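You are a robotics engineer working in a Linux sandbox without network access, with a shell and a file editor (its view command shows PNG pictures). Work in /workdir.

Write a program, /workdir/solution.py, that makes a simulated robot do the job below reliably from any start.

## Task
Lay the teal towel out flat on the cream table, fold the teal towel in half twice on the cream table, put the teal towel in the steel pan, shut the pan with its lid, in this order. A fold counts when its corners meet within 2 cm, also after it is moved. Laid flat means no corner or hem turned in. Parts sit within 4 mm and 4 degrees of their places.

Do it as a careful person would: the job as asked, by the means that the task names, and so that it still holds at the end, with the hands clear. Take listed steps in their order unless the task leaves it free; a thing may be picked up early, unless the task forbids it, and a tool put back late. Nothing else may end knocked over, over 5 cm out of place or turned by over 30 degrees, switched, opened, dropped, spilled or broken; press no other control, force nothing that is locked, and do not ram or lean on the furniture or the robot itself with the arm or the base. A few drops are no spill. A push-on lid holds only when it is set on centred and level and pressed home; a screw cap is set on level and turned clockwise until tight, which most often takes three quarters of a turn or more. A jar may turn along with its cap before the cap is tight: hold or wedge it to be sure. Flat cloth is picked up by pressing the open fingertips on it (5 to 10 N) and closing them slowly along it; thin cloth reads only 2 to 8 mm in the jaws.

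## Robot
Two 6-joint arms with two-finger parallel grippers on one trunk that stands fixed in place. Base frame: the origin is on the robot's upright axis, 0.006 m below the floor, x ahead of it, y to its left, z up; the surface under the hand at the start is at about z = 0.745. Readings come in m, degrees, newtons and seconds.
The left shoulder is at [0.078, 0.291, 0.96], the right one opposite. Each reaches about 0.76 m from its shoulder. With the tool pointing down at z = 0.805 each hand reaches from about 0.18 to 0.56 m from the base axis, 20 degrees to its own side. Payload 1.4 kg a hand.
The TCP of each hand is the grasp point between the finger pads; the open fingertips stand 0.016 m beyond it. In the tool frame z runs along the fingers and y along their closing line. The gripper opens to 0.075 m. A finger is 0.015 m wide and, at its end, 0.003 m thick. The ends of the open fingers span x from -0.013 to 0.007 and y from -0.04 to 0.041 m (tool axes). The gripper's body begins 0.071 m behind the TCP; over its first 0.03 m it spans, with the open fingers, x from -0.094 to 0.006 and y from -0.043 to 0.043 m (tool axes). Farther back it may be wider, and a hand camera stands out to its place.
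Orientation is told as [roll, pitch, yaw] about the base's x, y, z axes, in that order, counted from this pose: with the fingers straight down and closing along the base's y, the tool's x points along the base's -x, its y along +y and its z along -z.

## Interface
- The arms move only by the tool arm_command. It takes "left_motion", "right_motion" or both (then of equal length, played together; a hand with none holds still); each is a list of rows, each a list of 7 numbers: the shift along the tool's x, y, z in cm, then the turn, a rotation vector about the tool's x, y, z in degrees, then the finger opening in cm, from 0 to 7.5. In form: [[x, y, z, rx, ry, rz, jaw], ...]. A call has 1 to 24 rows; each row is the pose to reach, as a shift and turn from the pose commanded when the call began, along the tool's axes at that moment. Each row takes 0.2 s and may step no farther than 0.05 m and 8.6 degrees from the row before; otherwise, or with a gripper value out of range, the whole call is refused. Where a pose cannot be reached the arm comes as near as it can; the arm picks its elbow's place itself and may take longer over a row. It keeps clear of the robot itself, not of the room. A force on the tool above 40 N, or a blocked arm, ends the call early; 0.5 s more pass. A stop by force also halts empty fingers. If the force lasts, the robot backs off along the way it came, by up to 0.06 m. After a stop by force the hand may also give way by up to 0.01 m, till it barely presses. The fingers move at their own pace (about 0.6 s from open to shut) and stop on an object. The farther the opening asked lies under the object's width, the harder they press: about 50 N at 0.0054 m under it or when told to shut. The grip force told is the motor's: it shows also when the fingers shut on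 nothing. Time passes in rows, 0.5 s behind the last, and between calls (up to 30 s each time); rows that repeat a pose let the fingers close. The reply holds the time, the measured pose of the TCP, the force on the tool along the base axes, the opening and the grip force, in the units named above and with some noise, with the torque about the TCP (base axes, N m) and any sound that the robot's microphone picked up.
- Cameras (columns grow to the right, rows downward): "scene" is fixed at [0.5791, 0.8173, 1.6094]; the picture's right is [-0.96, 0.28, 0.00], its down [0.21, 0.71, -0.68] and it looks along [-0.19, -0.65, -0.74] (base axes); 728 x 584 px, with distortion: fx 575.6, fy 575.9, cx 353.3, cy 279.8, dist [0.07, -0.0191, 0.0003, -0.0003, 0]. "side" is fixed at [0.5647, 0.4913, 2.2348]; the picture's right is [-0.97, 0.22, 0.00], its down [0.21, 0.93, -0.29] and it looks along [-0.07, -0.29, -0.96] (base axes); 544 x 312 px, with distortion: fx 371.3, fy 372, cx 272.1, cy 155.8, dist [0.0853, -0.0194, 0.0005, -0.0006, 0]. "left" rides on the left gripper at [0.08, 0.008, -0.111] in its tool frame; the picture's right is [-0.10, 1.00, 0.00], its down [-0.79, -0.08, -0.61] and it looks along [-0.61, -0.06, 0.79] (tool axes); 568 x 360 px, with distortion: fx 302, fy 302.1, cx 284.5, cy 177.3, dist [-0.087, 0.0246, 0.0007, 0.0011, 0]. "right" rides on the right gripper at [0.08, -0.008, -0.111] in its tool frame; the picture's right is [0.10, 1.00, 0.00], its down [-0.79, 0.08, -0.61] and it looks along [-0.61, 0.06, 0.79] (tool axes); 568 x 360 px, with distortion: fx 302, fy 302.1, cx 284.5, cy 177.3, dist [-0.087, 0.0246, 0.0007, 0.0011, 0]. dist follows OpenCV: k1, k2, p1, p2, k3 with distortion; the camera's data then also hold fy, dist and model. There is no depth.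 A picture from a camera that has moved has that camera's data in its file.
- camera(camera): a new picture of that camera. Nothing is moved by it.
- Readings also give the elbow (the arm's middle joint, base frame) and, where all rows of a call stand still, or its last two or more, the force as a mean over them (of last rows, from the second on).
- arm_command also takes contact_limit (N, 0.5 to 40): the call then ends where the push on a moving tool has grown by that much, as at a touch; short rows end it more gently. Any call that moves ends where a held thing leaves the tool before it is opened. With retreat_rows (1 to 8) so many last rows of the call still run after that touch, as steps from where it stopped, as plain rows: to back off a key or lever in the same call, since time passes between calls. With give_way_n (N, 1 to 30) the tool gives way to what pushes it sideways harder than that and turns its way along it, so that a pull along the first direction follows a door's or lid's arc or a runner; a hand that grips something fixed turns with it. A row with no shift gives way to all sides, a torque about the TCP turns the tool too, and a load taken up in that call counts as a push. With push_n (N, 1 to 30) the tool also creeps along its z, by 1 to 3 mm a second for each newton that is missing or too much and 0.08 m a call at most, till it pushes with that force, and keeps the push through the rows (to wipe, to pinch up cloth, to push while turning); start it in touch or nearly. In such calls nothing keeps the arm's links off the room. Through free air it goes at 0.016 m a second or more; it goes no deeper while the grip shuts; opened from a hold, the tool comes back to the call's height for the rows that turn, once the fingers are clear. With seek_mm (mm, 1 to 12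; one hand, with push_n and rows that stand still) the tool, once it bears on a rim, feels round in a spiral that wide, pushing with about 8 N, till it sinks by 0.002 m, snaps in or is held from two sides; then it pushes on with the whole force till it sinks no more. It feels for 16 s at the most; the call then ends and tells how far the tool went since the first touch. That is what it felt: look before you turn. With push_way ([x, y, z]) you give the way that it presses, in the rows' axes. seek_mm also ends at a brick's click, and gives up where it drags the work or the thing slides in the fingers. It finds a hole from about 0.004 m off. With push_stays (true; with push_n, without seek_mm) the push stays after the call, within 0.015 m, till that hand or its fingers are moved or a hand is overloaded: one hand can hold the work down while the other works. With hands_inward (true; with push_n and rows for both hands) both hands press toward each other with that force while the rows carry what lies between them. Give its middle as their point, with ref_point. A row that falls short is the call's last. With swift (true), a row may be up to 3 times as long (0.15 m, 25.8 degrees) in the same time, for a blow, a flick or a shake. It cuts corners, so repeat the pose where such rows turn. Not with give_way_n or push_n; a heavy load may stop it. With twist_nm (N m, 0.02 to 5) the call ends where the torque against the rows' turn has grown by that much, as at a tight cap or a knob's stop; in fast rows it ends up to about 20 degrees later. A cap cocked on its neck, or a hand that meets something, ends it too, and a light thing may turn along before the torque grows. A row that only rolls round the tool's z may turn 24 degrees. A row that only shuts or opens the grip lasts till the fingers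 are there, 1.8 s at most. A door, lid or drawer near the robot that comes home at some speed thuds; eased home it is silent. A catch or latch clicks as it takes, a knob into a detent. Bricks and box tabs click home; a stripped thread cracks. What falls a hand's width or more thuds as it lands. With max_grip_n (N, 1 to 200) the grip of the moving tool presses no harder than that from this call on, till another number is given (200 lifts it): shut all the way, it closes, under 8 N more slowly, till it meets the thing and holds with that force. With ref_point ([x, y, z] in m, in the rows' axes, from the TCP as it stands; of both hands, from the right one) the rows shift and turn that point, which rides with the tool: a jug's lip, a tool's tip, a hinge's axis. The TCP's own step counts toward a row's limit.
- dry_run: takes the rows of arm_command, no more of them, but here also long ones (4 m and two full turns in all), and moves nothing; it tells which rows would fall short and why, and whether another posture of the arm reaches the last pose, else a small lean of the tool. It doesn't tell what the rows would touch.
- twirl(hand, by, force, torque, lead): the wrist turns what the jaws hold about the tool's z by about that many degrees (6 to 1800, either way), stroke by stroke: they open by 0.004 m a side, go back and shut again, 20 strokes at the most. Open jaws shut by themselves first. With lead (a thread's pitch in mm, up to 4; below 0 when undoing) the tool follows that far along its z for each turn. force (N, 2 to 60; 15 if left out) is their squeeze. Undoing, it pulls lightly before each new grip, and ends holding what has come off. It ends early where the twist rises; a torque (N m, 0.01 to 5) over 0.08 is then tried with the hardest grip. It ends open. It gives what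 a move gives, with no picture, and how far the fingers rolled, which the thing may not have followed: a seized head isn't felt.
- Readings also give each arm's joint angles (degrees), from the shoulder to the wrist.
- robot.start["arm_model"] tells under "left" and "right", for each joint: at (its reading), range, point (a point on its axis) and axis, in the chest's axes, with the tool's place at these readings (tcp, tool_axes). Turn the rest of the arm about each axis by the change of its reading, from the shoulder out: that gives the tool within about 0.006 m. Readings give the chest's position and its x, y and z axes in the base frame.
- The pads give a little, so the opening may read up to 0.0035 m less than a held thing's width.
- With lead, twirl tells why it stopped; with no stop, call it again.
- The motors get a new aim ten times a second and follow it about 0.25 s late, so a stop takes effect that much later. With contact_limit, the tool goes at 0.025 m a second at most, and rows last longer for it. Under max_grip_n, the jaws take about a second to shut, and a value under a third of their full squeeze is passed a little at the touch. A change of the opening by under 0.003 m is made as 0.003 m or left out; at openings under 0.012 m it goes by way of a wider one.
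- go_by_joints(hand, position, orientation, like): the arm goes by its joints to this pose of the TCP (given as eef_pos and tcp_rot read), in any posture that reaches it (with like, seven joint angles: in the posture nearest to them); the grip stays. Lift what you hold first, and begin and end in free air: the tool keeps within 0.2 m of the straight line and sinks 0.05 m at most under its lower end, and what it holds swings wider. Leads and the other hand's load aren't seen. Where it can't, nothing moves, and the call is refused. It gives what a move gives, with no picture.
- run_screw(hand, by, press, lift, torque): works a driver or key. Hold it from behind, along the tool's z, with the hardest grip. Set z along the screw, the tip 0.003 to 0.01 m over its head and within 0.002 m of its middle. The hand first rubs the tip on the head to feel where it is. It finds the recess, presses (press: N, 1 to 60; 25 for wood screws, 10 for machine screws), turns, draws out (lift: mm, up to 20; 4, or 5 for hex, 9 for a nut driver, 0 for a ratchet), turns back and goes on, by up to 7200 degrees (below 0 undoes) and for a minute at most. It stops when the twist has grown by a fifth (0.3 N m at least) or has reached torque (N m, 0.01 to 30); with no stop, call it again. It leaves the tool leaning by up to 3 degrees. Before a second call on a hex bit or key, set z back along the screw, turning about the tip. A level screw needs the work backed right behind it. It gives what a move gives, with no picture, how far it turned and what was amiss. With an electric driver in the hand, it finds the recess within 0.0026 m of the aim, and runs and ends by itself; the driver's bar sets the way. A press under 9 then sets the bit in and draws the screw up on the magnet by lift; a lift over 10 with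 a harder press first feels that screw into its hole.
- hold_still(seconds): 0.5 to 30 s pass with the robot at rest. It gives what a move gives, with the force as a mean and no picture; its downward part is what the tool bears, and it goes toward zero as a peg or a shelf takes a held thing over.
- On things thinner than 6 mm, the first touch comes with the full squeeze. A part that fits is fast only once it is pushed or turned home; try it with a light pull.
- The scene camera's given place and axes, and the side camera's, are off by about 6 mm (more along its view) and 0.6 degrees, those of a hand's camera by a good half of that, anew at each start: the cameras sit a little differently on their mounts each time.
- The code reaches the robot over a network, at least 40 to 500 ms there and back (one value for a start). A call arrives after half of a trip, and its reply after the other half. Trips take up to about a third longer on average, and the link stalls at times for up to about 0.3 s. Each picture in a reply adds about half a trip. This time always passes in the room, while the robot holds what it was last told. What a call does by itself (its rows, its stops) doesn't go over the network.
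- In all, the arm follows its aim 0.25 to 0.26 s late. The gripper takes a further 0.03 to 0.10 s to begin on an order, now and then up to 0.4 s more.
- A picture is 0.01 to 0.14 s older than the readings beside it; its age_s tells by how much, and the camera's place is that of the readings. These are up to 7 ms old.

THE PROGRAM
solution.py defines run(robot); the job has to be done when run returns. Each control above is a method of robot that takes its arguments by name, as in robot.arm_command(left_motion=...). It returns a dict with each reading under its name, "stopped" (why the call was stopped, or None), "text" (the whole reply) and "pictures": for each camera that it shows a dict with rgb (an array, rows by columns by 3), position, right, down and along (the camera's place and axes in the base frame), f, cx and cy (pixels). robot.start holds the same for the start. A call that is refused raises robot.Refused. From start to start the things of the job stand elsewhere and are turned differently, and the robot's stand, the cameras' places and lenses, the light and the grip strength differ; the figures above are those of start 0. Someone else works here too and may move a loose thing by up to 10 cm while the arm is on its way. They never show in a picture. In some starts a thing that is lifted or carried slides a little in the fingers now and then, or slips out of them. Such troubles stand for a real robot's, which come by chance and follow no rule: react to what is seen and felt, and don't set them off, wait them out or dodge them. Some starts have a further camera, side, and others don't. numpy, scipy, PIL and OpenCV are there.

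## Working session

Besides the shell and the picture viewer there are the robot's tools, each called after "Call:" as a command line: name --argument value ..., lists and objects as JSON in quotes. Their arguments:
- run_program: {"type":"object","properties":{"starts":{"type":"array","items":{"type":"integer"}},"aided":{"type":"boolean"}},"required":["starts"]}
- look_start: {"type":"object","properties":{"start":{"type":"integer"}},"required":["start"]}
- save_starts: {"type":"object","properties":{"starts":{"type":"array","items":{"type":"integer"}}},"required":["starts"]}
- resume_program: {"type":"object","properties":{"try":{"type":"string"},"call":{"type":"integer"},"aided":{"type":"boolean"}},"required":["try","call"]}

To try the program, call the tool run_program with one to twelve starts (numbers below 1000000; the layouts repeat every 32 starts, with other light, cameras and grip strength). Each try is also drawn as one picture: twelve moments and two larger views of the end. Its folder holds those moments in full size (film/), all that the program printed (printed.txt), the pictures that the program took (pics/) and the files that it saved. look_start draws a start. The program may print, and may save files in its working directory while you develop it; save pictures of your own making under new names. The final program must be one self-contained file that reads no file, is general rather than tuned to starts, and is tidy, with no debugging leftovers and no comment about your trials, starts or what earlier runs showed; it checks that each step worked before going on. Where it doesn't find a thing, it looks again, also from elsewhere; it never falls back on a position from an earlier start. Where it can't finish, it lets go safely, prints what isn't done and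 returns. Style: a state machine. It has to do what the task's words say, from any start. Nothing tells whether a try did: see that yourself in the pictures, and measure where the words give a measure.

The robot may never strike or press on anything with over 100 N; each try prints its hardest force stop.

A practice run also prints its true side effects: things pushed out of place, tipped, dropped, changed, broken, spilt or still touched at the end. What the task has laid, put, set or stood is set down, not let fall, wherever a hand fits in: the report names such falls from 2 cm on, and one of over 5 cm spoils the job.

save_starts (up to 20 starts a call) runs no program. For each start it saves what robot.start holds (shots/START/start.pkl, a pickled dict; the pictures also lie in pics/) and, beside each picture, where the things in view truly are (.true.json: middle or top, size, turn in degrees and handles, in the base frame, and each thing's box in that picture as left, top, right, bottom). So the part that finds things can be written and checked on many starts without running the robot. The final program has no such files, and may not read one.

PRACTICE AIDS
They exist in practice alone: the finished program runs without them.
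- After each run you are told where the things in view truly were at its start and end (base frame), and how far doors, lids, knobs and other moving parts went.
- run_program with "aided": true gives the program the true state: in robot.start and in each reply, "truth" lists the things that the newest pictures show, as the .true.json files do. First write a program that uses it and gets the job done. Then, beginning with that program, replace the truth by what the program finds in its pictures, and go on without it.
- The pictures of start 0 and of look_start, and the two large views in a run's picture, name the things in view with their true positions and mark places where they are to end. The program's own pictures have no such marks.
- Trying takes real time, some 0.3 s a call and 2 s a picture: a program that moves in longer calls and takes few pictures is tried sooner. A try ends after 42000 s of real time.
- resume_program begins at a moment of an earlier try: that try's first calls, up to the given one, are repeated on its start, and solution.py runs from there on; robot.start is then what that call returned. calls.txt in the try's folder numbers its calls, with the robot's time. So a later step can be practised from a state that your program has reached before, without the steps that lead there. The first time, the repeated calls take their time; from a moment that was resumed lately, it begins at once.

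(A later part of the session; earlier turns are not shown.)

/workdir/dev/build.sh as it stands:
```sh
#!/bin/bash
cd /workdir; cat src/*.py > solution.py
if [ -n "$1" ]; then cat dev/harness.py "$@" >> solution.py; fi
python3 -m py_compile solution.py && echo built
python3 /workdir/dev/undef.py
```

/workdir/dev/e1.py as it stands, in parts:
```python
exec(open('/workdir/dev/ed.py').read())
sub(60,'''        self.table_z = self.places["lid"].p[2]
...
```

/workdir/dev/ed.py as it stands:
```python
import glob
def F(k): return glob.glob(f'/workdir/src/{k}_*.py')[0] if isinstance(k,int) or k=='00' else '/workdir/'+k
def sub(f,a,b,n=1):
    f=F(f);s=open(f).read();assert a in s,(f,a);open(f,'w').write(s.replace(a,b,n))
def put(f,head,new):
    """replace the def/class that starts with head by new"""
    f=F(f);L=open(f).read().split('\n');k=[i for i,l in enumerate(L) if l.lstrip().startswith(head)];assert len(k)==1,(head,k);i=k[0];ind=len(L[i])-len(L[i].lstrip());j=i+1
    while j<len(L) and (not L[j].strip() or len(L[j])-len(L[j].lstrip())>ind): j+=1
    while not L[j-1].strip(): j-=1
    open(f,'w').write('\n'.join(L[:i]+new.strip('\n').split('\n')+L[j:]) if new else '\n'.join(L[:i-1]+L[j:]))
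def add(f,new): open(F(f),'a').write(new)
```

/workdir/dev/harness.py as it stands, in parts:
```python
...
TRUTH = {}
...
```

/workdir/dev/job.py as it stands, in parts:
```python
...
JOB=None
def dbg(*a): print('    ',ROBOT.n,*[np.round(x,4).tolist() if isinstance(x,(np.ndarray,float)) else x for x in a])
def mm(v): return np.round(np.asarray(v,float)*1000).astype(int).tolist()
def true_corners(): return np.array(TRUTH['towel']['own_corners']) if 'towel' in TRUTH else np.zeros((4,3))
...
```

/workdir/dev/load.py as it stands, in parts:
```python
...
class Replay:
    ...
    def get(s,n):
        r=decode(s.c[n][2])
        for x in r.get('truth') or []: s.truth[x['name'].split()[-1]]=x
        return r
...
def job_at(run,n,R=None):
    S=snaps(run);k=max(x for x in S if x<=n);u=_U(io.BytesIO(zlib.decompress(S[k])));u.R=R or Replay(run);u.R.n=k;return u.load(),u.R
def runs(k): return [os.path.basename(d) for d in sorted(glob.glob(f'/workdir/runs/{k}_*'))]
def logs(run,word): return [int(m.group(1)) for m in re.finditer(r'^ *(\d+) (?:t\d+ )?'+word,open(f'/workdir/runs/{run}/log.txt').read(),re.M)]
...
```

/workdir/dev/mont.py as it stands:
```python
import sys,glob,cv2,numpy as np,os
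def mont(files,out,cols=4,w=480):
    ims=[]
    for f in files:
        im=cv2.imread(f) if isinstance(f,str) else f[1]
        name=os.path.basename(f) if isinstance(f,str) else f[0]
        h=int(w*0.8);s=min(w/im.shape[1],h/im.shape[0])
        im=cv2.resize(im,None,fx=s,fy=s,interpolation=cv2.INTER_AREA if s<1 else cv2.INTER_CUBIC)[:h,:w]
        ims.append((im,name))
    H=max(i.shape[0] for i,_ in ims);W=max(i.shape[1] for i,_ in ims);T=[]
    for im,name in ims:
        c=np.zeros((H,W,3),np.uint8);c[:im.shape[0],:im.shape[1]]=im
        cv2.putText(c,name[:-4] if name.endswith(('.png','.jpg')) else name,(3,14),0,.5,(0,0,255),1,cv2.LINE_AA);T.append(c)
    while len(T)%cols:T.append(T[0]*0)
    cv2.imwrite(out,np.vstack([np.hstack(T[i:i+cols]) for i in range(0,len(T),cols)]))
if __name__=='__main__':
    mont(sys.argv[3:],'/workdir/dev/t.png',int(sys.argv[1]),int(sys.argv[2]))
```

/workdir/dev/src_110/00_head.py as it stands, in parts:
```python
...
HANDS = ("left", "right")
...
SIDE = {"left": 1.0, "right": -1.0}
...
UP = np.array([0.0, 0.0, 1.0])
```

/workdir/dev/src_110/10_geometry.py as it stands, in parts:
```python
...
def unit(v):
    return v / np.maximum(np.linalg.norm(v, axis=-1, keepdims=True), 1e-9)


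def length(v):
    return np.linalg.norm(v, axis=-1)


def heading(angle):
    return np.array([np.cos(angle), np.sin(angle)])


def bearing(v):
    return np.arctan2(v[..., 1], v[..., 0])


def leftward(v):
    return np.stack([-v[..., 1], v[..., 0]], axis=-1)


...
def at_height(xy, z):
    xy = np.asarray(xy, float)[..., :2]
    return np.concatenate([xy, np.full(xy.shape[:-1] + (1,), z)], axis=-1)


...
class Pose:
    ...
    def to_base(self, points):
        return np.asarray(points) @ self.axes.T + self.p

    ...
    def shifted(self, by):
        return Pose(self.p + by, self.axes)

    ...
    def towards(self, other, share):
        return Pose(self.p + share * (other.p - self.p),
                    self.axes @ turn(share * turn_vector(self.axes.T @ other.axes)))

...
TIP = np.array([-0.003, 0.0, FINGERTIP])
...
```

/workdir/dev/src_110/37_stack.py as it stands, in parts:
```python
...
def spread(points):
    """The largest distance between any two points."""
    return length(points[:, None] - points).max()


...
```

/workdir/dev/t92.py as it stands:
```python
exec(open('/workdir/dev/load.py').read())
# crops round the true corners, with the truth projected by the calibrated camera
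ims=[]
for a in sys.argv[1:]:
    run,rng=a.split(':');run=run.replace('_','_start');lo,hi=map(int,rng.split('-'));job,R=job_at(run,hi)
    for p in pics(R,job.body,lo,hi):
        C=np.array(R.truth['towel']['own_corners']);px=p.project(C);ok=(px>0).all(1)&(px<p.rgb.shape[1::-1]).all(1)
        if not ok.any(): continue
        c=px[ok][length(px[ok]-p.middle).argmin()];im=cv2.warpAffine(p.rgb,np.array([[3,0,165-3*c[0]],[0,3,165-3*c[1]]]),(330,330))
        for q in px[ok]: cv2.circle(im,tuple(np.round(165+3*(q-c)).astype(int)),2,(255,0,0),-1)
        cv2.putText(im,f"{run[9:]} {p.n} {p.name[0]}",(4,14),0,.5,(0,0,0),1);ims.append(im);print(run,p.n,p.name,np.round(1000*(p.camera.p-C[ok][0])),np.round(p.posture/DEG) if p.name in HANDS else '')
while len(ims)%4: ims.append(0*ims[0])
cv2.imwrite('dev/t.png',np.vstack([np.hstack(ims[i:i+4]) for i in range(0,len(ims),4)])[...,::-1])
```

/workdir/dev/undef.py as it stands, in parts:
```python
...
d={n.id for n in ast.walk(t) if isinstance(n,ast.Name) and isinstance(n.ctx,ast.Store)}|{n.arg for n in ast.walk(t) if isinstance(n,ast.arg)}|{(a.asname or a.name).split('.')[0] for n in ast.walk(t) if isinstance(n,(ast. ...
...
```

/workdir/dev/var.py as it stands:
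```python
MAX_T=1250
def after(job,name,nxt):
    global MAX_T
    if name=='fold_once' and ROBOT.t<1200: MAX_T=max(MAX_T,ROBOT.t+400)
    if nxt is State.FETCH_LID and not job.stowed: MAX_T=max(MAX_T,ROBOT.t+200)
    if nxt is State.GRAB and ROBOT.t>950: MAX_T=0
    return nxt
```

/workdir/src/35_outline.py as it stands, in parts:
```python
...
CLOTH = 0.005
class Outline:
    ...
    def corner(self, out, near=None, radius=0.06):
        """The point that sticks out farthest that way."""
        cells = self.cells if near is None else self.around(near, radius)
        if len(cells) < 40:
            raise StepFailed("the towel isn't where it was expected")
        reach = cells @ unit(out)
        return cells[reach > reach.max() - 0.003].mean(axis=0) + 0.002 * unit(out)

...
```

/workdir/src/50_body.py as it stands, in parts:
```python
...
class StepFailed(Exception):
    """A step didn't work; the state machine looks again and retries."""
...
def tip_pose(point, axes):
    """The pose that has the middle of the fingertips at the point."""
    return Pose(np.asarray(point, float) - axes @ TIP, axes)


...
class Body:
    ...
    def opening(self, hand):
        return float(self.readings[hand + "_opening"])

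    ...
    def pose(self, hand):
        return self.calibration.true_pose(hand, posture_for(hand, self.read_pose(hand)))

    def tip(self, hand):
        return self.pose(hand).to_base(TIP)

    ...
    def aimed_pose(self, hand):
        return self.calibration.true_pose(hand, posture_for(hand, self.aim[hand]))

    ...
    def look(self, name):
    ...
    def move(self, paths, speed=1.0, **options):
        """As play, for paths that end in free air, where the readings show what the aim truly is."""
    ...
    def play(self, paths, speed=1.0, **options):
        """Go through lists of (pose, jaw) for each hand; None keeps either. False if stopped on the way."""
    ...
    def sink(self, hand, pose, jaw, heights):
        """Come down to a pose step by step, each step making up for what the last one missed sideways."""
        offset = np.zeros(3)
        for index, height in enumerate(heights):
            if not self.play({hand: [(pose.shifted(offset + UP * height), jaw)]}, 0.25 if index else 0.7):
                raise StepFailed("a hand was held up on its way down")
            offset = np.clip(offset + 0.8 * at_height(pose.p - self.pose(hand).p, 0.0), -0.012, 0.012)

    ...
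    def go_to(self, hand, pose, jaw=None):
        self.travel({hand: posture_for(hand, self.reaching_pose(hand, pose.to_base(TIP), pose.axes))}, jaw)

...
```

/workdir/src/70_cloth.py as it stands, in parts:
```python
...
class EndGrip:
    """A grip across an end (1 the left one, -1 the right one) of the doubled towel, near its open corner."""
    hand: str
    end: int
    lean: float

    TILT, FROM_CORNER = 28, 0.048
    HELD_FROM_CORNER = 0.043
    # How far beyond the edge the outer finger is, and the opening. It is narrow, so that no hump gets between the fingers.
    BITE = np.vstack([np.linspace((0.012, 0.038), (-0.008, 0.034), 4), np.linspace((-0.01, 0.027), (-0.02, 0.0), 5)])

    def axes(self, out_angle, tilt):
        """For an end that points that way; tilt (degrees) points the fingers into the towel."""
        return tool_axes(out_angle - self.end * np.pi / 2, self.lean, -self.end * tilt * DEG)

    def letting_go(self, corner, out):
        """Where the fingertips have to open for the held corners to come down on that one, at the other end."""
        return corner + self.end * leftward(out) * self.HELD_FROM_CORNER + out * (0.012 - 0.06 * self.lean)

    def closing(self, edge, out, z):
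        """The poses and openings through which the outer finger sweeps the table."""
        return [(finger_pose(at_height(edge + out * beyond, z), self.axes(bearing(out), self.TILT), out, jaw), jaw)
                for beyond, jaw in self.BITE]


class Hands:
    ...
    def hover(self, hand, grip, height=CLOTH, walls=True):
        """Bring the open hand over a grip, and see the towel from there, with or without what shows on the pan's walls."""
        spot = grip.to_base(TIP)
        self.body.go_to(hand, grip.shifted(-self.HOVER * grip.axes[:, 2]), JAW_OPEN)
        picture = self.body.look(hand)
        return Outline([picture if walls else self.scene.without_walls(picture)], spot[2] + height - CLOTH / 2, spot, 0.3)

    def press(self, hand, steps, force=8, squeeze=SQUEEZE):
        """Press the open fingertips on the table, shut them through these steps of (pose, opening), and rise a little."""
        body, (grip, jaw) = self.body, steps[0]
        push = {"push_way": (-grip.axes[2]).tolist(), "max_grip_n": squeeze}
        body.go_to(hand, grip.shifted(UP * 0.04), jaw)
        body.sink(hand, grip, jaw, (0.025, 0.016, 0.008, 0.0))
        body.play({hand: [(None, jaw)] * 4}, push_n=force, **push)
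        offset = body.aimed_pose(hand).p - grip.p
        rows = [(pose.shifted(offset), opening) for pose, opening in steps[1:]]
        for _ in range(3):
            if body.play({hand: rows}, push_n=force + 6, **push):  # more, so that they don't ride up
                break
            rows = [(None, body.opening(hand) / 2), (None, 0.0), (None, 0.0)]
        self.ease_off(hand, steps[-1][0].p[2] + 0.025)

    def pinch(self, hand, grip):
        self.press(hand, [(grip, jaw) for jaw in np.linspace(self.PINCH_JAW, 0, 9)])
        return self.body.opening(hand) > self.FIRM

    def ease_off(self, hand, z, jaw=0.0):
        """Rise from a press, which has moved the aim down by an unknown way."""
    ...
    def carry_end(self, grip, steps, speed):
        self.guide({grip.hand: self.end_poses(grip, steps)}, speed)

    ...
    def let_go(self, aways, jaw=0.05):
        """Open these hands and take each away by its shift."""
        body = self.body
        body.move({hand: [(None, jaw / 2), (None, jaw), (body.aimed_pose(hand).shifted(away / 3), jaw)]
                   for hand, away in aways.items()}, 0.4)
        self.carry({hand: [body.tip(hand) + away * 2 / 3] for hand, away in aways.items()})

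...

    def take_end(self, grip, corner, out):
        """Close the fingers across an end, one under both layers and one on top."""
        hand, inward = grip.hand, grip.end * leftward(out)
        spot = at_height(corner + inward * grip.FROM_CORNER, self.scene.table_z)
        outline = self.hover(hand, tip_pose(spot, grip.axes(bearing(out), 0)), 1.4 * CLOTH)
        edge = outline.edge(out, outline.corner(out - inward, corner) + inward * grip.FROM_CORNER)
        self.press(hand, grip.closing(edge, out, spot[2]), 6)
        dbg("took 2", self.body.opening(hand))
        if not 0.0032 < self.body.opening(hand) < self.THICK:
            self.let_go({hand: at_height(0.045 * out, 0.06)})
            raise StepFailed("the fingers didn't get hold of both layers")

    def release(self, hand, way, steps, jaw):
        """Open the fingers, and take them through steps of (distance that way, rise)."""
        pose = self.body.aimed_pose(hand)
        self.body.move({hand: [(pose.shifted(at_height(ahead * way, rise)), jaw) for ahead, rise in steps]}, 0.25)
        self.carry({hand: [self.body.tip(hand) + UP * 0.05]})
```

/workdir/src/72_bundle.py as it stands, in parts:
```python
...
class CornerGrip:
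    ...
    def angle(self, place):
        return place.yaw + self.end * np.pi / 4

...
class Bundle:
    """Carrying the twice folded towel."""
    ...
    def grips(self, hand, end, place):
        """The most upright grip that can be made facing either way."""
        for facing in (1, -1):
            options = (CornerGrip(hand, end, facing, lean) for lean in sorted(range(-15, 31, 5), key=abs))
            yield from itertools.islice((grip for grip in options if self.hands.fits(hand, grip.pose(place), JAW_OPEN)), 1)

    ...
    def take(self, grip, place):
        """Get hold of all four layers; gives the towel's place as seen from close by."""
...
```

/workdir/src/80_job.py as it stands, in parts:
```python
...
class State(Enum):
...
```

```bash
cd /workdir && grep -h -E " off o| laid " runs/113_*/log.txt | cut -c1-150 | sed 's/, /,/g'; grep -n "def dbg_end" -A8 dev/job.py | cut -c1-250; python3 dev/t92.py 113_75:671-676 113_70:405-410 113_75:405-410 113_66:608-613 113_65:532-537 113_66:306-311 113_77:331-336 113_76:692-697 | cut -c1-50 | head -6
```

```text
     449 off o61.0 GAP 16 [[-1,3,2],[7,1,9],[-5,5,22],[-1,-10,30]] [[-74,122,11],[68,132,9],[89,-69,9],[-57,-95,2]] 33
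     482 off o60.5 GAP 15 [[3,1,8],[6,1,19],[-4,7,29],[-4,-8,38]] [[-66,121,4],[75,120,19],[79,-83,20],[-64,-98,2]] 38
     521 laid 0.014 [[-24,-5,36],[-31,4,27],[-28,6,14],[-5,-1,46]]
     524 off o60.5 GAP 17 [[3,1,6],[6,3,11],[-5,6,27],[-5,-9,34]] [[73,123,11],[63,-94,6],[-79,-92,9],[-71,123,6]] 36
     260 off o24.0 GAP 15 [[-6,4,2],[3,5,7],[6,0,13],[-3,-9,23]] [[-79,107,12],[71,106,7],[73,-113,9],[-75,-106,6]] 35
     296 laid 0.0077 [[-6,2,34],[-13,0,15],[-12,2,8],[12,3,43]]
     299 off o60.2 GAP 18 [[3,0,6],[-11,4,6],[5,3,20],[3,-7,35]] [[67,-91,12],[-73,-103,19],[-81,108,6],[49,126,20]] 48
     538 off o59.8 GAP 16 [[-1,4,2],[1,4,8],[-2,4,15],[3,-11,19]] [[-70,120,13],[70,125,8],[84,-85,9],[-64,-95,3]] 31
     559 off o25.3 GAP 16 [[-1,4,2],[1,3,8],[-2,4,15],[2,-12,19]] [[-65,100,13],[77,94,8],[69,-122,9],[-79,-116,4]] 31
     597 laid 0.0106 [[20,3,1],[3,-5,43],[17,3,38],[21,2,20]]
     600 off o60.5 GAP 17 [[3,3,6],[3,4,12],[-4,4,24],[-3,-11,27]] [[-75,111,8],[68,122,12],[75,-93,24],[-65,-103,10]] 32
     344 off o24.8 GAP 15 [[2,1,3],[-2,7,10],[5,0,14],[-5,-8,21]] [[-69,108,12],[81,98,14],[75,-117,10],[-73,-108,13]] 36
     379 laid 0.008 [[1,2,42],[-17,-2,7],[-13,-3,27],[-10,0,31]]
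     382 off o59.6 GAP 14 [[-7,5,9],[6,2,33],[4,-1,40],[-3,-7,49]] [[-53,101,7],[69,104,33],[77,-82,7],[-61,-109,22]] 62
     339 off o60.7 GAP 14 [[1,5,2],[7,2,8],[-6,3,19],[-1,-9,25]] [[-61,128,12],[81,134,8],[93,-73,20],[-51,-89,8]] 36
     359 off o23.6 GAP 15 [[1,4,2],[7,2,8],[-6,4,17],[-3,-9,24]] [[-58,105,12],[86,101,8],[79,-109,9],[-68,-113,9]] 36
     395 laid 0.0065 [[2,3,35],[-10,4,18],[-13,7,11],[12,5,35]]
     398 off o61.0 GAP 14 [[1,4,6],[5,1,11],[0,0,26],[-6,-6,31]] [[56,109,11],[70,-106,9],[-72,-117,18],[-87,94,7]] 40
     712 off o61.0 GAP 20 [[-4,6,2],[3,5,14],[3,-13,32],[-3,3,34]] [[-58,-98,1],[-65,117,22],[70,127,14],[88,-75,8]] 41
     328 off o60.5 GAP 20 [[-7,8,2],[6,4,4],[0,0,18],[1,-11,22]] [[-58,-95,3],[-75,123,15],[68,134,4],[83,-77,25]] 34
     359 off o60.2 GAP 14 [[2,-1,3],[5,4,20],[-4,4,34],[-3,-7,36]] [[-63,-101,4],[-68,115,15],[71,119,20],[80,-87,24]] 39
     395 laid 0.0156 [[-24,-10,12],[-10,-4,49],[-19,-3,47],[-29,-1,28]]
     398 off o60.4 GAP 16 [[-8,7,6],[5,1,6],[3,-1,31],[0,-7,37]] [[69,115,6],[59,-92,6],[-84,-99,14],[-61,120,9]] 44
     661 laid 0.008 [[-22,-7,24],[-20,-2,14],[-23,-2,2],[-9,-1,31]]
     664 off o60.9 GAP 12 [[-2,3,6],[-2,1,12],[3,4,46],[1,-8,47]] [[58,117,46],[71,-95,19],[-74,-106,22],[-75,104,7]] 55
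     646 off o24.0 GAP 15 [[0,5,3],[1,3,8],[0,1,14],[-1,-9,21]] [[-69,106,10],[77,105,3],[74,-117,10],[-69,-111,8]] 36
     682 laid 0.0075 [[-4,0,32],[-11,3,19],[-14,2,-1],[7,1,37]]
     685 off o60.6 GAP 23 [[-10,9,7],[1,1,14],[9,-4,36],[0,-5,41]] [[-71,99,7],[69,98,36],[67,-109,15],[-75,-112,22]] 52
     284 off o60.5 GAP 16 [[-1,2,1],[1,3,9],[6,3,14],[-5,-8,23]] [[-65,114,29],[-65,-98,7],[84,-92,9],[77,120,14]] 47
     320 laid 0.0088 [[14,1,29],[15,2,34],[-4,-2,53],[12,-3,9]]
     323 off o60.7 GAP 21 [[6,-3,5],[0,7,29],[7,2,29],[-12,-6,47]] [[-68,-102,19],[73,-94,9],[65,121,29],[-78,108,8]] 47
20:def dbg_end(tag,grip,place):
21-    o=f"o{JOB.body.opening(grip.hand)*1000:.1f}"
22-    if 'towel' not in TRUTH: return dbg(tag,o)
23-    ROBOT.camera(camera=grip.hand);c=place.from_base(true_corners())*[1,grip.end,1];c=c[np.argsort(c[:,2])];d=c-np.r_[c[:,:2].mean(0),0]
24-    dbg(tag,o,f"GAP {spread(d[:,:2])*1000:.0f}",mm(d),*([mm(place.from_base(np.array(TRUTH['towel']['corners']))*[1,grip.end,1]),mm(TRUTH['towel']['top_z']-place.p[2])] if tag=='off' else []))
25-def dbg_final():
26-    if 'lid' in TRUTH: L,P=TRUTH['lid'],TRUTH['pan'];dbg('LID',mm(np.array(L['centre'])-P['centre']),wrap(L['yaw']-P['yaw'],180),'tilt',L['tilt'],truth_line())
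27-class _P(_pk.Pickler):
28-    def persistent_id(s,o):
113_start75 672 right [-15.  79. 232.] [-18.  29. 
113_start75 674 right [-38. -14. 242.] [-20.  30. 
113_start75 676 right [-91.  33. 230.] [-23.  14. 
113_start70 406 right [ 16.  84. 255.] [-13.  30. 
113_start70 408 right [-27.   4. 264.] [-22.  36. 
113_start70 410 right [-27.  60. 259.] [-14.  30. 
```

```bash
cd /workdir && cat > dev/t99.py <<'E'
exec(open('/workdir/dev/load.py').read())
# fold-2 bites: finger start/end from the true edge, heights, shift of far corners, outcome
M=lambda v:','.join('%d'%x for x in np.round(np.asarray(v)*1000))
for k in sys.argv[1:]:
 for run in runs(k):
    R=None;H=logs(run,'held2')
    for n in logs(run,'took 2'):
        job,R=job_at(run,n,R);b=job.body;c=R.c
        def T(i):
            while 1:
                t=[np.array(x['own_corners']) for x in c[i][2].get('truth') or [] if 'towel' in x['name']]
                if t: return t[0]
                i-=1
        P=[i for i in range(n-8,n) if 'push_n' in c[i][1]];hand=[x[:-7] for x in c[P[0]][1] if 'motion' in x][0];e=SIDE[hand]
        C=T(P[0]-3);o=np.argsort(-e*C[:,1]);near=o[:2][np.argsort(C[o[:2],2])];far=o[2:][np.argsort(C[o[2:],2])];out=unit((C[near].mean(0)-C[far].mean(0))*[1,1,0])
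        s=''
        for i in P[:2]:
            b.readings=c[i][2];p=b.pose(hand);f=min((p.to_base(TIP+[0,q*(b.opening(hand)/2+.003),0]) for q in (1,-1)),key=lambda q:q[2])
            s+=f" s{(f-C[near[0]])@out*1e3:.0f} z{(f[2]-job.scene.table_z)*1e3:.0f} F{b.readings[hand+'_wrist_force'][2]:.0f}"
        D=T(P[1])-C;l=[h for h in H if n<h<n+16]
        op=[c[i][2][hand+'_opening']*1e3 for i in (P[-1],n,n+2 if 'left_opening' in c[n+2][2] else n+1,*l[-1:]) if hand+'_opening' in c[i][2]]
        lost=l and length(T(l[-1])[near[0]]-T(l[-1])[near[1]])>.04
        print(run[:3],run[9:],n,hand[0],f"top{(C[near[1]]-C[near[0]])@out*1e3:.0f}",s,'far',M(D[far]@out),'near',M(D[near]@out),'z',M(T(P[1])[near,2]-job.scene.table_z),'o',*['%.1f'%x for x in op],'X'*bool(lost))
E
python3 dev/t99.py 110 113
```

```text
110 43 290 l top6  s14 z-2 F5 s-21 z1 F9 far 0,0 near -17,-23 z 7,21 o 5.3 4.2 4.2 3.4 
110 43 573 l top-1  s10 z-2 F5 s-25 z2 F11 far 0,0 near -15,-21 z 1,28 o 4.9 4.2 4.2 3.8 
110 55 256 l top3  s13 z-2 F7 s8 z-0 F0 far 0,0 near 0,0 z 1,7 o 4.3 4.0 4.0 2.9 X
110 56 222 l top0  s13 z-1 F5 s-2 z5 F2 far 0,0 near 0,-1 z 3,12 o 3.7 3.5 3.5 2.5 
110 56 551 l top4  s14 z-1 F5 s-17 z-1 F13 far 0,1 near -12,-15 z 7,14 o 6.5 4.3 4.3 4.0 
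110 57 317 l top4  s15 z-2 F6 s-14 z3 F11 far 0,1 near -3,-15 z 3,23 o 4.7 4.2 4.2 4.0 
110 58 387 r top1  s10 z0 F5 s-24 z5 F12 far 0,0 near -18,-19 z 3,13 o 4.1 4.3 4.3 4.5 
110 59 244 l top-0  s11 z-0 F5 s-17 z3 F16 far 0,0 near -6,-8 z 5,13 o 5.4 4.0 4.0 4.0 
110 60 232 r top2  s5 z0 F7 s-2 z1 F0 far 0,0 near -2,-2 z 5,11 o 3.9 3.7 3.7 
110 60 270 l top1  s11 z-1 F5 s-25 z2 F11 far 0,0 near -17,-19 z 14,16 o 4.1 4.1 4.1 3.9 
110 61 285 l top1  s15 z-1 F4 s-17 z4 F16 far 1,0 near -5,-11 z 2,20 o 4.5 4.2 4.2 4.2 
110 62 233 l top2  s11 z-3 F5 s-26 z1 F10 far 0,0 near -12,-18 z 2,16 o 4.1 4.1 4.1 3.7 
110 62 581 l top-2  s10 z-2 F4 s-21 z0 F12 far 1,1 near -16,-15 z 2,9 o 5.6 4.1 4.1 3.7 
110 63 233 l top3  s14 z-2 F5 s-17 z1 F11 far 0,0 near -9,-10 z 3,13 o 5.7 4.2 4.2 4.2 
110 63 743 l top4  s19 z-2 F4 s-12 z3 F17 far 0,1 near -8,-17 z 10,29 o 4.5 4.2 4.2 2.7 X
110 64 229 l top1  s11 z-3 F4 s-17 z-0 F14 far 1,1 near -7,-9 z 9,14 o 5.5 4.0 4.0 3.5 
113 65 404 l top4  s16 z-1 F4 s-16 z2 F12 far 0,0 near -10,-18 z 3,20 o 5.5 4.4 4.4 4.4 
113 66 225 l top1  s11 z-1 F5 s-20 z5 F13 far 0,0 near -14,-13 z 12,19 o 4.2 3.8 3.8 3.8 
113 66 495 l top2  s13 z-1 F4 s-16 z1 F14 far 0,0 near -12,-12 z 5,14 o 6.7 3.8 3.8 3.8 
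113 67 316 l top-2  s12 z-2 F5 s6 z-1 F0 far 0,0 near 0,0 z 2,9 o 7.6 3.6 2.4 2.4 X
113 67 742 l top-5  s13 z-2 F3 s-15 z0 F13 far 0,0 near -4,-13 z 5,22 o 6.0 4.0 4.0 4.0 
113 68 232 l top2  s12 z-2 F3 s-21 z3 F11 far 0,0 near -10,-14 z 3,18 o 4.1 4.0 3.8 3.8 
113 68 510 l top6  s15 z-2 F3 s-14 z2 F13 far 0,0 near -8,-14 z 9,22 o 5.0 4.1 3.2 2.5 X
113 69 311 l top-4  s12 z-1 F4 s-22 z2 F11 far 0,1 near -18,-13 z 3,22 o 5.0 4.1 3.9 3.8 
113 70 296 l top5  s17 z-2 F6 s-19 z3 F13 far 0,0 near -11,-29 z 2,32 o 5.0 4.1 4.1 4.3 
113 70 674 l top4  s16 z-2 F6 s-18 z3 F15 far 0,0 near -13,-26 z 2,24 o 4.5 4.1 3.4 2.5 X
113 71 667 l top3  s11 z-1 F7 s-1 z-0 F1 far 0,0 near -1,-2 z 4,10 o 6.5 4.1 3.9 3.9 
113 72 437 l top-2  s12 z-1 F3 s-16 z1 F12 far 0,2 near -13,-8 z 5,22 o 5.8 4.1 3.7 2.7 X
113 74 233 l top8  s16 z-1 F6 s-19 z2 F14 far 0,0 near -2,-15 z 4,11 o 3.5 3.5 2.7 2.7 X
113 75 283 l top3  s12 z-0 F5 s-23 z5 F10 far 0,0 near -15,-16 z 2,14 o 4.4 4.1 3.7 3.7 
113 75 613 l top1  s12 z0 F7 s5 z1 F0 far 0,0 near 0,0 z 2,8 o 3.6 3.6 3.6 3.6 
113 76 350 l top2  s13 z-2 F6 s-17 z2 F11 far 0,0 near -11,-13 z 3,16 o 5.1 4.0 3.8 4.0 
113 76 612 l top6  s17 z-2 F4 s-12 z-0 F12 far 0,0 near -10,-14 z 11,20 o 6.4 3.8 3.5 3.4 
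113 77 241 r top-1  s9 z-2 F3 s-24 z1 F12 far 0,0 near -20,-15 z 1,15 o 4.1 4.3 4.3 4.5 
```

```bash
cd /workdir && for a in 110_start55:256 110_start56:222 110_start60:232 113_start67:316 113_start71:667 113_start75:613; do r=${a%:*}; n=${a#*:}; grep -B3 -E "^ +$n took 2" runs/$r/log.txt | grep STOP | cut -c1-200; done; cat src/50_body.py
```

```text
   STOP 253 row 4 (left hand): the force on the tool passed its limit at 40 N (the readings are from 
   STOP 219 row 7 (left hand): the force on the tool passed its limit at 40 N (the readings are from 
   STOP 229 row 5 (right hand): the force on the tool passed its limit at 40 N (the readings are from
   STOP 312 row 4 (left hand): the force on the tool passed its limit at 40 N (the readings are from 
   STOP 664 row 6 (left hand): the force on the tool passed its limit at 40 N (the readings are from 
   STOP 610 row 4 (left hand): the force on the tool passed its limit at 40 N (the readings are from 


# ---------------------------------------------------------------- moving the arms

class StepFailed(Exception):
    """A step didn't work; the state machine looks again and retries."""


# The joints after the swing, for an arm that is drawn in and looks ahead.
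WATCHING = np.array([-35, 115, 62, 0, 0]) * DEG


def tool_axes(yaw, lean=0.0, tilt=0.0):
    """Fingers down and closing across the heading yaw; lean points them ahead, tilt to the left."""
    return turn(UP * yaw) @ turn([tilt, 0.0, 0.0]) @ turn([0.0, -lean, 0.0]) @ TOOL_DOWN


def rest_posture(hand, swing):
    """The arm drawn in, its hand high, swung outward by that angle."""
    return np.array([SIDE[hand] * swing, -8 * DEG, 102 * DEG, 80 * DEG, 0.0, 0.0])


def tip_pose(point, axes):
    """The pose that has the middle of the fingertips at the point."""
    return Pose(np.asarray(point, float) - axes @ TIP, axes)


def arms_gap(postures):
    return ball_gap(*(arm_balls(hand, postures[hand]) for hand in HANDS))


class Body:
    """The robot's controls, in true poses: the calibration is applied both ways."""

    ROW_SHIFT, ROW_TURN, ROWS_A_CALL = 0.047, 8.2 * DEG, 24
    LAG_SHIFT, LAG_TURN = 0.004, 0.6 * DEG
    EMPTY = 0.0012

    def __init__(self, robot):
        self.robot = robot
        self.readings = robot.start
        self.aim = {hand: self.read_pose(hand) for hand in HANDS}
        self.jaw = {hand: min(self.opening(hand), JAW_OPEN) for hand in HANDS}
        self.rest_joints = {hand: list(robot.start[hand + "_joint angles"]) for hand in HANDS}
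        self.lenses = {name: Picture(name, robot.start["pictures"][name]) for name in HANDS + ("scene",)}
        self.calibration = Calibration({hand: self.aim[hand].inverse() @ self.lenses[hand].told for hand in HANDS})

    def read_pose(self, hand):
        spin = Rotation.from_euler("xyz", self.readings[hand + "_tcp_rot"], degrees=True).as_matrix()
        return Pose(np.array(self.readings[hand + "_eef_pos"], float), spin @ TOOL_DOWN)

    def opening(self, hand):
        return float(self.readings[hand + "_opening"])

    def holds(self, hand):
        return self.jaw[hand] < self.EMPTY < self.opening(hand)

    def pose(self, hand):
        return self.calibration.true_pose(hand, posture_for(hand, self.read_pose(hand)))

    def tip(self, hand):
        return self.pose(hand).to_base(TIP)

    def yaw(self, hand):
        """The yaw that the hand would have if it were stood upright."""
        axes = self.aimed_pose(hand).axes
        lean = np.cross(axes[:, 2], -UP)
        return bearing(-turn(unit(lean) * np.arccos(np.clip(-axes[2, 2], -1, 1))) @ axes[:, 0])

    def posture(self, hand):
        return posture_for(hand, self.pose(hand))

    def aimed_pose(self, hand):
        return self.calibration.true_pose(hand, posture_for(hand, self.aim[hand]))

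    def aimed_posture(self, hand):
        return posture_for(hand, self.aimed_pose(hand))

    def reaches(self, hand, pose, margin=3 * DEG):
        """Within the joints' ranges and clear of the robot's trunk and of the arm's own links."""
        posture = self.calibration.read_posture(hand, pose)
        if slack(posture) < margin:
            return False
        balls = arm_balls(hand, posture + self.calibration.joint_errors[hand])
        own, upper = balls[:len(HAND_BALLS)], balls[len(HAND_BALLS):len(HAND_BALLS) + 6]
        return min(box_gap(own[:, :3], own[:, 3], DECK), box_gap(balls[:, :3], balls[:, 3], MAST),
                   ball_gap(own, upper)) > 0.012

    def has_room(self, hand, pose):
        """Clear of the other arm, unless that one is free to make way."""
        other = OTHER[hand]
        return not self.holds(other) or arms_gap({hand: posture_for(hand, pose), other: self.aimed_posture(other)}) > 0.02

    def reaching_pose(self, hand, point, axes):
        """The fingertips at the point, the hand tipped away from its shoulder no more than it needs to get there."""
        hinge = unit(np.cross(point - SHOULDER[hand], UP))
        for angle in sorted(np.arange(-39, 106, 3) * DEG, key=abs):
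            pose = tip_pose(point, turn(angle * hinge) @ axes)
            if self.reaches(hand, pose):
                return pose
        raise StepFailed("a place is out of reach")

    def as_read(self, hand, pose):
        """What to ask of the robot for a true pose."""
        posture = self.calibration.read_posture(hand, pose)
        if slack(np.r_[posture[:5], 0.0]) < 0:
            with suppress(StepFailed):
                posture = self.calibration.read_posture(hand, self.reaching_pose(hand, pose.to_base(TIP), pose.axes))
        return forward(hand, np.clip(posture, POSTURE_LOW, POSTURE_HIGH))[0]

    def look(self, name):
        picture = Picture(name, self.robot.camera(camera=name)["pictures"][name])
        if name in HANDS:
            picture.posture = posture_for(name, picture.told @ self.calibration.mounts[name].inverse())
        picture.camera = self.calibration.camera(picture)
        for hand in HANDS:
            if hand != name:
                picture.hide_balls(arm_balls(hand, self.posture(hand)))
            picture.hide_fingers(self.pose(hand), self.opening(hand))
        for box in (DECK, MAST):
            picture.hide_hull(box_corners(box, 12))
        return picture

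    def move(self, paths, speed=1.0, **options):
        """As play, for paths that end in free air, where the readings show what the aim truly is."""
        done = self.play(paths, speed, **options)
        for hand in paths:
            read, aim = self.read_pose(hand), self.aim[hand]
            shift, twist = aim.p - read.p, turn_vector(read.axes.T @ aim.axes)
            self.aim[hand] = Pose(read.p + unit(shift) * min(length(shift), self.LAG_SHIFT),
                                  read.axes @ turn(unit(twist) * min(length(twist), self.LAG_TURN)))
        return done

    def play(self, paths, speed=1.0, **options):
        """Go through lists of (pose, jaw) for each hand; None keeps either. False if stopped on the way."""
        rows = {hand: [(self.aim[hand], self.jaw[hand])] for hand in paths}
        for leg in zip(*paths.values()):
            ends, count = {}, 1
            for hand, (pose, jaw) in zip(paths, leg):
                start, start_jaw = rows[hand][-1]
                end = start if pose is None else self.as_read(hand, pose)
                ends[hand] = (start, end, start_jaw, start_jaw if jaw is None else jaw)
                count = max(count, int(np.ceil(length(end.p - start.p) / (self.ROW_SHIFT * speed))),
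                            int(np.ceil(length(turn_vector(start.axes.T @ end.axes)) / (self.ROW_TURN * speed ** 0.5))))
            for hand, (start, end, start_jaw, end_jaw) in ends.items():
                rows[hand] += [(start.towards(end, share), start_jaw + share * (end_jaw - start_jaw))
                               for share in np.arange(1, count + 1) / count]
        total = len(next(iter(rows.values())))
        return all(self.send({hand: rows[hand][first:first + self.ROWS_A_CALL] for hand in rows}, options)
                   for first in range(1, total, self.ROWS_A_CALL))

    def send(self, rows, options):
        motions = {}
        for hand in rows:
            back = self.aim[hand].inverse()
            motions[hand + "_motion"] = [
                np.r_[100 * (back @ pose).p, turn_vector((back @ pose).axes) / DEG, np.clip(100 * jaw, 0, 7.5)].tolist()
                for pose, jaw in rows[hand]]
        try:
            self.readings = self.robot.arm_command(**motions, **options)
        except self.robot.Refused as refusal:
            raise StepFailed(f"a move was refused: {refusal}") from refusal
        stopped = self.readings["stopped"] or "out of reach" in self.readings["text"]
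        for hand in rows:
            if stopped:
                self.take_up_aim(hand, [(self.aim[hand], self.jaw[hand])] + rows[hand])
            else:
                self.aim[hand], self.jaw[hand] = rows[hand][-1]
        return not stopped

    def take_up_aim(self, hand, rows):
        """After a stop the aim lies on the rows' line, as far along as the tool got."""
        read = self.read_pose(hand)
        passed = [(a.towards(b, share), jaw) for (a, _), (b, jaw) in zip(rows, rows[1:]) for share in np.linspace(0, 1, 21)]
        pose, self.jaw[hand] = min(
            passed, key=lambda row: length(row[0].p - read.p) + 0.05 * np.linalg.norm(row[0].axes - read.axes))
        self.aim[hand] = read if "measured" in self.readings["text"] or length(pose.p - read.p) > 0.008 else pose

    def sink(self, hand, pose, jaw, heights):
        """Come down to a pose step by step, each step making up for what the last one missed sideways."""
        offset = np.zeros(3)
        for index, height in enumerate(heights):
            if not self.play({hand: [(pose.shifted(offset + UP * height), jaw)]}, 0.25 if index else 0.7):
                raise StepFailed("a hand was held up on its way down")
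            offset = np.clip(offset + 0.8 * at_height(pose.p - self.pose(hand).p, 0.0), -0.012, 0.012)

    def wait(self, seconds):
        self.readings = self.robot.hold_still(seconds=seconds)

    def route(self, goals):
        """Postures on the way to these, joint by joint; None if the robot would be in its own way."""
        now = {hand: self.aimed_posture(hand) for hand in HANDS}
        count = max(1, int(np.ceil(max(np.abs(goals[hand] - now[hand]).max() for hand in goals) / (14 * DEG))))
        steps = [{hand: now[hand] + share * (goals[hand] - now[hand]) for hand in goals}
                 for share in np.arange(1, count + 1) / count]
        return steps if all(arms_gap({**now, **step}) > min(0.01, arms_gap(now) - 0.002) for step in steps) else None

    def travel(self, goals, jaw=None, speed=1.0):
        """Go through free air to a posture for each hand, and make sure of getting there."""
        steps = self.route(goals)
        if steps is None:
            for hand in itertools.filterfalse(self.holds, HANDS):
                self.follow(self.route({hand: rest_posture(hand, 10 * DEG)}) or [], None, speed)
            steps = self.route(goals)
        if steps is None or not self.follow(steps, jaw, speed):
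            raise StepFailed("an arm was held up on its way")
        for _ in range(3):
            astray = [hand for hand in goals if length(self.pose(hand).p - forward(hand, goals[hand])[0].p) > 0.012]
            if not astray:
                return
            self.follow([{hand: goals[hand] for hand in astray}], jaw, speed)
        raise StepFailed("a hand didn't reach its place")

    def go_to(self, hand, pose, jaw=None):
        self.travel({hand: posture_for(hand, self.reaching_pose(hand, pose.to_base(TIP), pose.axes))}, jaw)

    def draw_in(self, hand):
        """Bring an empty hand to rest, if need be by the robot's own way."""
        posture = rest_posture(hand, 15 * DEG)
        try:
            self.travel({hand: posture}, JAW_OPEN)
        except StepFailed:
            pose = forward(hand, posture)[0]
            with suppress(self.robot.Refused):
                self.readings = self.robot.go_by_joints(
                    hand=hand, position=pose.p.tolist(), like=self.rest_joints[hand],
                    orientation=Rotation.from_matrix(pose.axes @ TOOL_DOWN).as_euler("xyz", degrees=True).tolist())
                self.aim[hand] = self.read_pose(hand)

    def follow(self, steps, jaw, speed):
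        paths = {}
        for hand in steps[0] if steps else ():
            floor = min(self.aimed_pose(hand).p[2], forward(hand, steps[-1][hand])[0].p[2])
            poses = [forward(hand, step[hand])[0] for step in steps]
            paths[hand] = [(pose.shifted(UP * max(0.0, floor - pose.p[2])), jaw) for pose in poses]
        return not paths or self.move(paths, speed)
```

```bash
cd /workdir && cp -r src dev/src_113 && python3 - <<'E'
exec(open('dev/ed.py').read())
sub(70,"np.vstack([np.linspace((0.012, 0.038), (-0.008, 0.034), 4), np.linspace((-0.01, 0.027), (-0.02, 0.0), 5)])","np.vstack([np.linspace((0.01, 0.038), (-0.014, 0.035), 6), np.linspace((-0.016, 0.028), (-0.027, 0.0), 5)])")
sub(70,"out * (0.012 - 0.06 * self.lean)","out * (0.005 - 0.06 * self.lean)")
put(70,'def press(','''
    def press(self, hand, steps, force=8, squeeze=SQUEEZE):
        """Press the open fingertips on the table, shut them through these steps of (pose, opening), and rise a little.

        False if they stuck on the way, and were shut where they stood.
        """
        body, (grip, jaw) = self.body, steps[0]
        push = {"push_way": (-grip.axes[2]).tolist(), "max_grip_n": squeeze}
        body.go_to(hand, grip.shifted(UP * 0.04), jaw)
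        body.sink(hand, grip, jaw, (0.025, 0.016, 0.008, 0.0))
        body.play({hand: [(None, jaw)] * 4}, push_n=force, **push)
        offset = body.aimed_pose(hand).p - grip.p
        push["push_n"] = force + 6  # more, so that they don't ride up
        swept = body.play({hand: [(pose.shifted(offset), opening) for pose, opening in steps[1:]]}, **push)
        for _ in range(0 if swept else 2):
            if body.play({hand: [(None, body.opening(hand) / 2), (None, 0.0), (None, 0.0)]}, **push):
                break
        self.ease_off(hand, steps[-1][0].p[2] + 0.025)
        return swept
''')
put(70,'def take_end(','''
    def take_end(self, grip, corner, out):
        """Close the fingers across an end, one under both layers and one on top."""
        hand, inward = grip.hand, grip.end * leftward(out)
        spot = at_height(corner + inward * grip.FROM_CORNER, self.scene.table_z)
        for tries_left in (2, 1, 0):
            outline = self.hover(hand, tip_pose(spot, grip.axes(bearing(out), 0)), 1.4 * CLOTH)
            edge = outline.edge(out, outline.corner(out - inward, corner) + inward * grip.FROM_CORNER)
            swept = self.press(hand, grip.closing(edge, out, spot[2]), 2 + tries_left)
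            dbg("took 2", self.body.opening(hand), swept)
            if (swept or not tries_left) and 0.0036 < self.body.opening(hand) < self.THICK:
                return
            self.carry_end(grip, [(self.body.tip(hand)[:2], 0.02, bearing(out), grip.TILT), (edge - 0.008 * out, 0.012, bearing(out), grip.TILT)], 0.3)
            self.release(hand, out, ((0, 0.004), (0, 0.004), (0.03, 0.006), (0.035, 0.05)), 0.03)
        raise StepFailed("the fingers didn't get hold of both layers")
''')
E
grep -n "def drop_end" -A8 dev/src_110/70_cloth.py; sed -n '60,90p' dev/z_lib.py | cut -c1-260; cat dev/snap.sh; cat dev/l.sh; sed -n 1,19p dev/job.py | cut -c1-220; sed -n 34,79p dev/job.py | cut -c1-200
```

```text
243:    def drop_end(self, hand, out):
244-        self.let_go({hand: at_height(0.045 * out, 0.06)})
245-
246-    def release(self, hand, way, steps, jaw):
247-        """Open the fingers, and take them through steps of (distance that way, rise)."""
248-        pose = self.body.aimed_pose(hand)
249-        self.body.move({hand: [(pose.shifted(at_height(ahead * way, rise)), jaw) for ahead, rise in steps]}, 0.25)
250-        self.carry({hand: [self.body.tip(hand) + UP * 0.05]})
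    B,H,b=job.bundle,job.hands,job.body;place=job.laid;grip=min((g for h in HANDS for g in B.grips(h,job.end,place)),key=lambda g:abs(g.lean));hand=grip.hand;out=heading(grip.angle(place))
    b.look(hand);k=np.argsort(true_corners()[:,2])
    def st(o=None):
        c=true_corners()[k];d=c-(at_height(c.mean(0),place.p[2]) if o is None else o);return f"G{spread(c[:,:2])*1e3:.0f} "+' '.join(','.join(map(str,v)) for v in mm(np.c_[d[:,:2]@leftward(out),d[:,:2]@out,d[:,2]]))
    o=st();job.laid=place=B.take(grip,place);o+=f" | o{b.opening(hand)*1e3:.1f} "+st(b.tip(hand))
    if hang:
        rows=np.vstack([np.c_[B.LIFTING,[0,0,0]],(0,-.08,.28,10),(0,-.08,.2,10),B.LANDING[2:]])
        H.guide({hand:B.poses(grip,place,refined(rows))},.4);o+=f" o{b.opening(hand)*1e3:.1f}"
    B.let_go(hand);b.look(hand);print(f"~{ROBOT.n} {hand[0]}",o,'|',st())
#!/bin/bash
# snap.sh RUN CALL : embed the job's state at that call
python3 - "$@" <<'P' > /workdir/dev/snap.py
import sys,pickle
f=open('/workdir/runs/%s/snaps.pkl'%sys.argv[1].replace('_','_start'),'rb');got=None
while True:
    try:n,b=pickle.load(f)
    except EOFError:break
    if n==int(sys.argv[2]):got=b
assert got
print('SNAP=',repr(got))
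P
#!/bin/bash
cd /workdir; d=$(ls -dt runs/*_start* | head -1); grep -v "locate" $d/log.txt | cut -c1-${1:-210}

# ======== job harness
import io as _io
JOB=None
def dbg(*a): print('    ',ROBOT.n,*[np.round(x,4).tolist() if isinstance(x,(np.ndarray,float)) else x for x in a])
def mm(v): return np.round(np.asarray(v,float)*1000).astype(int).tolist()
def true_corners(): return np.array(TRUTH['towel']['own_corners']) if 'towel' in TRUTH else np.zeros((4,3))
def truth_line():
    if 'towel' not in TRUTH: return ''
    c=true_corners()-UP*JOB.scene.table_z;d=length(c[:,None,:2]-c[None,:,:2])
    if d.max()<.08: JOB.z4=c[:,2];k=np.argsort(c[:,2]);return f"GAP {d.max()*1000:.0f} {mm(c[k]-np.r_[c[:,:2].mean(0),0])} at {mm(c[:,:2].mean(0))}"
    if max(d[1,2],d[0,3])<.06: return f"gaps {mm((c[1]-c[2])*np.sign(c[1,2]-c[2,2]))} {mm((c[0]-c[3])*np.sign(c[0,2]-c[3,2]))} at {mm(c[[1,0]])}"
    return f"open {TRUTH['towel']['lies_open']} {mm(c)}"
def err(name,place):
    if name not in TRUTH: return f"{name} {mm(place.p)} {place.yaw/DEG:.1f}"
    T=TRUTH[name];c=np.array(T.get('centre') or T['top']);h={'lid':.02,'pan':.03,'table':0}[name]
    return f"{name} err {mm(place.to_base([0,0,h])-c)} {wrap(place.yaw/DEG-T['yaw']-90*(name=='table'),180):.1f}"
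def dbg_lid(tag,place,share,guess): dbg(tag,err('lid',place),f"tilt {np.arccos(min(1,place.axes[2,2]))/DEG:.1f}/{TRUTH.get('lid',{}).get('tilt')} share {share:.2f} z {mm(place.p[2]-JOB.scene.table_z)} guess",err('lid',gu
def dbg_shape(s): dbg('shape',mm(s.centre),f'yaw {s.yaw/DEG:.0f} area {s.outline.area:.3f}','size',mm(s.size),'w',mm(s.widths),'l',mm(s.lengths),'ang',[round(a/DEG) for a in s.angles.values()],'rag',mm(s.raggedness),'|',
    import zlib
    for p in job.body.lenses.values(): p.rgb=p.hidden=None
    f=_io.BytesIO();o=job.shape and job.shape.outline
    if o: keep=o.grid,o.mask;o.grid=o.mask=None
    _P(f).dump(job)
    if o: o.grid,o.mask=keep
    with open('snaps.pkl','ab') as g: _pk.dump((ROBOT.n,zlib.compress(f.getvalue())),g)
def _wrap(name):
    fn=getattr(Job,name)
    def go(self):
        if name in globals().get('STOP_AT',()) or ROBOT.t>globals().get('MAX_T',1500): print(ROBOT.n,'stop at',name);snapshot(self);return State.DONE
        snapshot(self);print(ROBOT.n,f't{ROBOT.t:.0f}',name.upper(),[round(self.body.opening(h)*1000,1) for h in HANDS if self.body.jaw[h]<.002] or '')
        try: nxt=fn(self)
        except StepFailed as e:
            print('   FAILED at',ROBOT.n,' < '.join(f'{f.name}:{f.lineno}' for f in _tb.extract_tb(e.__traceback__)[:0:-1]));raise
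        if 'after' in globals(): nxt=after(self,name,nxt)
        if name=='calibrate': dbg(*[err(n,p) for n,p in self.scene.places.items()],err('table',self.scene.table))
        if name=='clear_site': dbg('site',mm(self.site.p[:2]),round(self.site.yaw/DEG),'lid gap',mm(outside(self.site,TOWEL_HALF,border(self.scene.places['lid'].p,self.scene.places['lid'].yaw,OUTER_HA
        if name in('grab','take_tail','take_flap','take_hem','unfold') and 'towel' in TRUTH:
            ROBOT.camera(camera='scene');dbg('held',*[(h[0],int(length(true_corners()-self.body.tip(h)).argmin()),mm(length(true_corners()-self.body.tip(h)).min())) for h in HANDS if self.body.holds(h
        return nxt
    setattr(Job,name,go)
_loc=Scene.locate
def _locate(self,name,pictures):
    old=self.places[name];ok=_loc(self,name,pictures);share=refine_place(pictures,name,self.places[name],(2,))[1];moved=length(old.p-self.places[name].p)
    if self.table is None: return ok
    if not ok or share<.7 or moved>.008 or pictures[0].name!='scene': dbg('locate',pictures[0].name,ok,f'{share:.2f} moved',mm(moved),err(name,self.places[name]))
    return ok
Scene.locate=_locate
@logged
def run(robot):
    global JOB
    for s in State:
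        if hasattr(Job,s.name.lower()): _wrap(s.name.lower())
    if 'SNAP' in globals():
        import zlib
        JOB=_U(_io.BytesIO(zlib.decompress(SNAP))).load();JOB.body.wait(.5)
        if 'tweak' in globals(): tweak(JOB)
    else: JOB=Job(robot)
    JOB.run()

def dbg_rel(tag,v,seat):
    if 'lid' not in TRUTH: return dbg(tag,v)
    ROBOT.camera(camera='right');L,P=TRUTH['lid'],TRUTH['pan'];d=np.array(L['centre'])-P['centre']
    dbg(tag,v,f"{mm(d@seat.axes)} {wrap(L['yaw']-P['yaw'],180):.0f} t{L['tilt']}")
```

```bash
cd /workdir && python3 - <<'E'
exec(open('dev/ed.py').read())
sub(70,"""            self.carry_end(grip, [(self.body.tip(hand)[:2], 0.02, bearing(out), grip.TILT), (edge - 0.008 * out, 0.012, bearing(out), grip.TILT)], 0.3)
            self.release(hand, out, ((0, 0.004), (0, 0.004), (0.03, 0.006), (0.035, 0.05)), 0.03)
""","""            self.let_go({hand: at_height(0.045 * out, 0.06)})
""")
E
cat > dev/z7.py <<'E'
MAX_T=9000;STOP_AT=('recover','fetch_lid','grab','unfold')
def _st(job,grip,place,tag):
    job.body.look(grip.hand);out=heading(grip.angle(place));c=true_corners()[job.k];d=c-at_height(c.mean(0),job.scene.table_z)
    print(f"~{ROBOT.n} {tag} G{spread(c[:,:2])*1e3:.0f} "+' '.join(','.join(map(str,v)) for v in mm(np.c_[d[:,:2]@leftward(out),d[:,:2]@out,d[:,2]])),'top',mm(TRUTH['towel']['top_z']-job.scene.table_z),'at',mm(c.mean(0)[:2]))
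def pat(job,grip,place,back,h,j0,j1,stroke=0):
    b=job.body;hand=grip.hand;out=at_height(heading(grip.angle(place)),0);p=b.aimed_pose(hand);p=p.shifted(UP*(job.scene.table_z+h-p.to_base(TIP)[2])-back*out)
    q=p.shifted(stroke*out)
    b.play({hand:[(p.shifted(UP*.06),j0),(p.shifted(UP*.06),j0),(p.shifted(UP*.06),j0),(p.shifted(UP*.02),j0),(p,j0),(p,j0),(p.towards(q,.5),(j0+j1)/2),(q,j1),(q,j1)]},.3);z=b.tip(hand)[2]-job.scene.table_z;F=b.readings[hand+'_wrist_force'][2]
    b.move({hand:[(q.shifted(UP*.02),j1),(p.shifted(UP*.09+back*out),j1)]},.4);_st(job,grip,place,f"pat {mm([back,h,j0,j1,stroke])} z{z*1e3:.0f} F{F:.0f}")
def _f(job):
    B=job.bundle;job.body.look('left');job.k=np.argsort(true_corners()[:,2])
    for v in ((0,.012,.012,.012),(0,.012,.008,.035),(.005,.012,.025,.025)):
        place=job.laid;grip=min((g for h in HANDS for g in B.grips(h,job.end,place)),key=lambda g:abs(g.lean))
        _st(job,grip,place,'pre');job.laid=place=B.take(grip,place);B.let_go(grip.hand);_st(job,grip,place,'squeezed');pat(job,grip,place,*v)
    return State.STOW
_lay=Bundle.plan
def _plan(s,g):
    r=_lay(s,g)
    if r: JOB.last=r
    return r
Bundle.plan=_plan
def after(job,name,nxt):
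    if name=='stow' and nxt is State.CHECK_PAN:
        grip,goal,_=job.last;_st(job,grip,goal,'stowed');pat(job,grip,goal,0,.016,.008,.035)
    return _f(job) if name=='check_fold' and job.folds==2 else nxt
E
dev/build.sh dev/var.py dev/snap.py dev/job.py dev/z7.py
```

```text
built
undefined set() set() unused {'VARIANT'}
```

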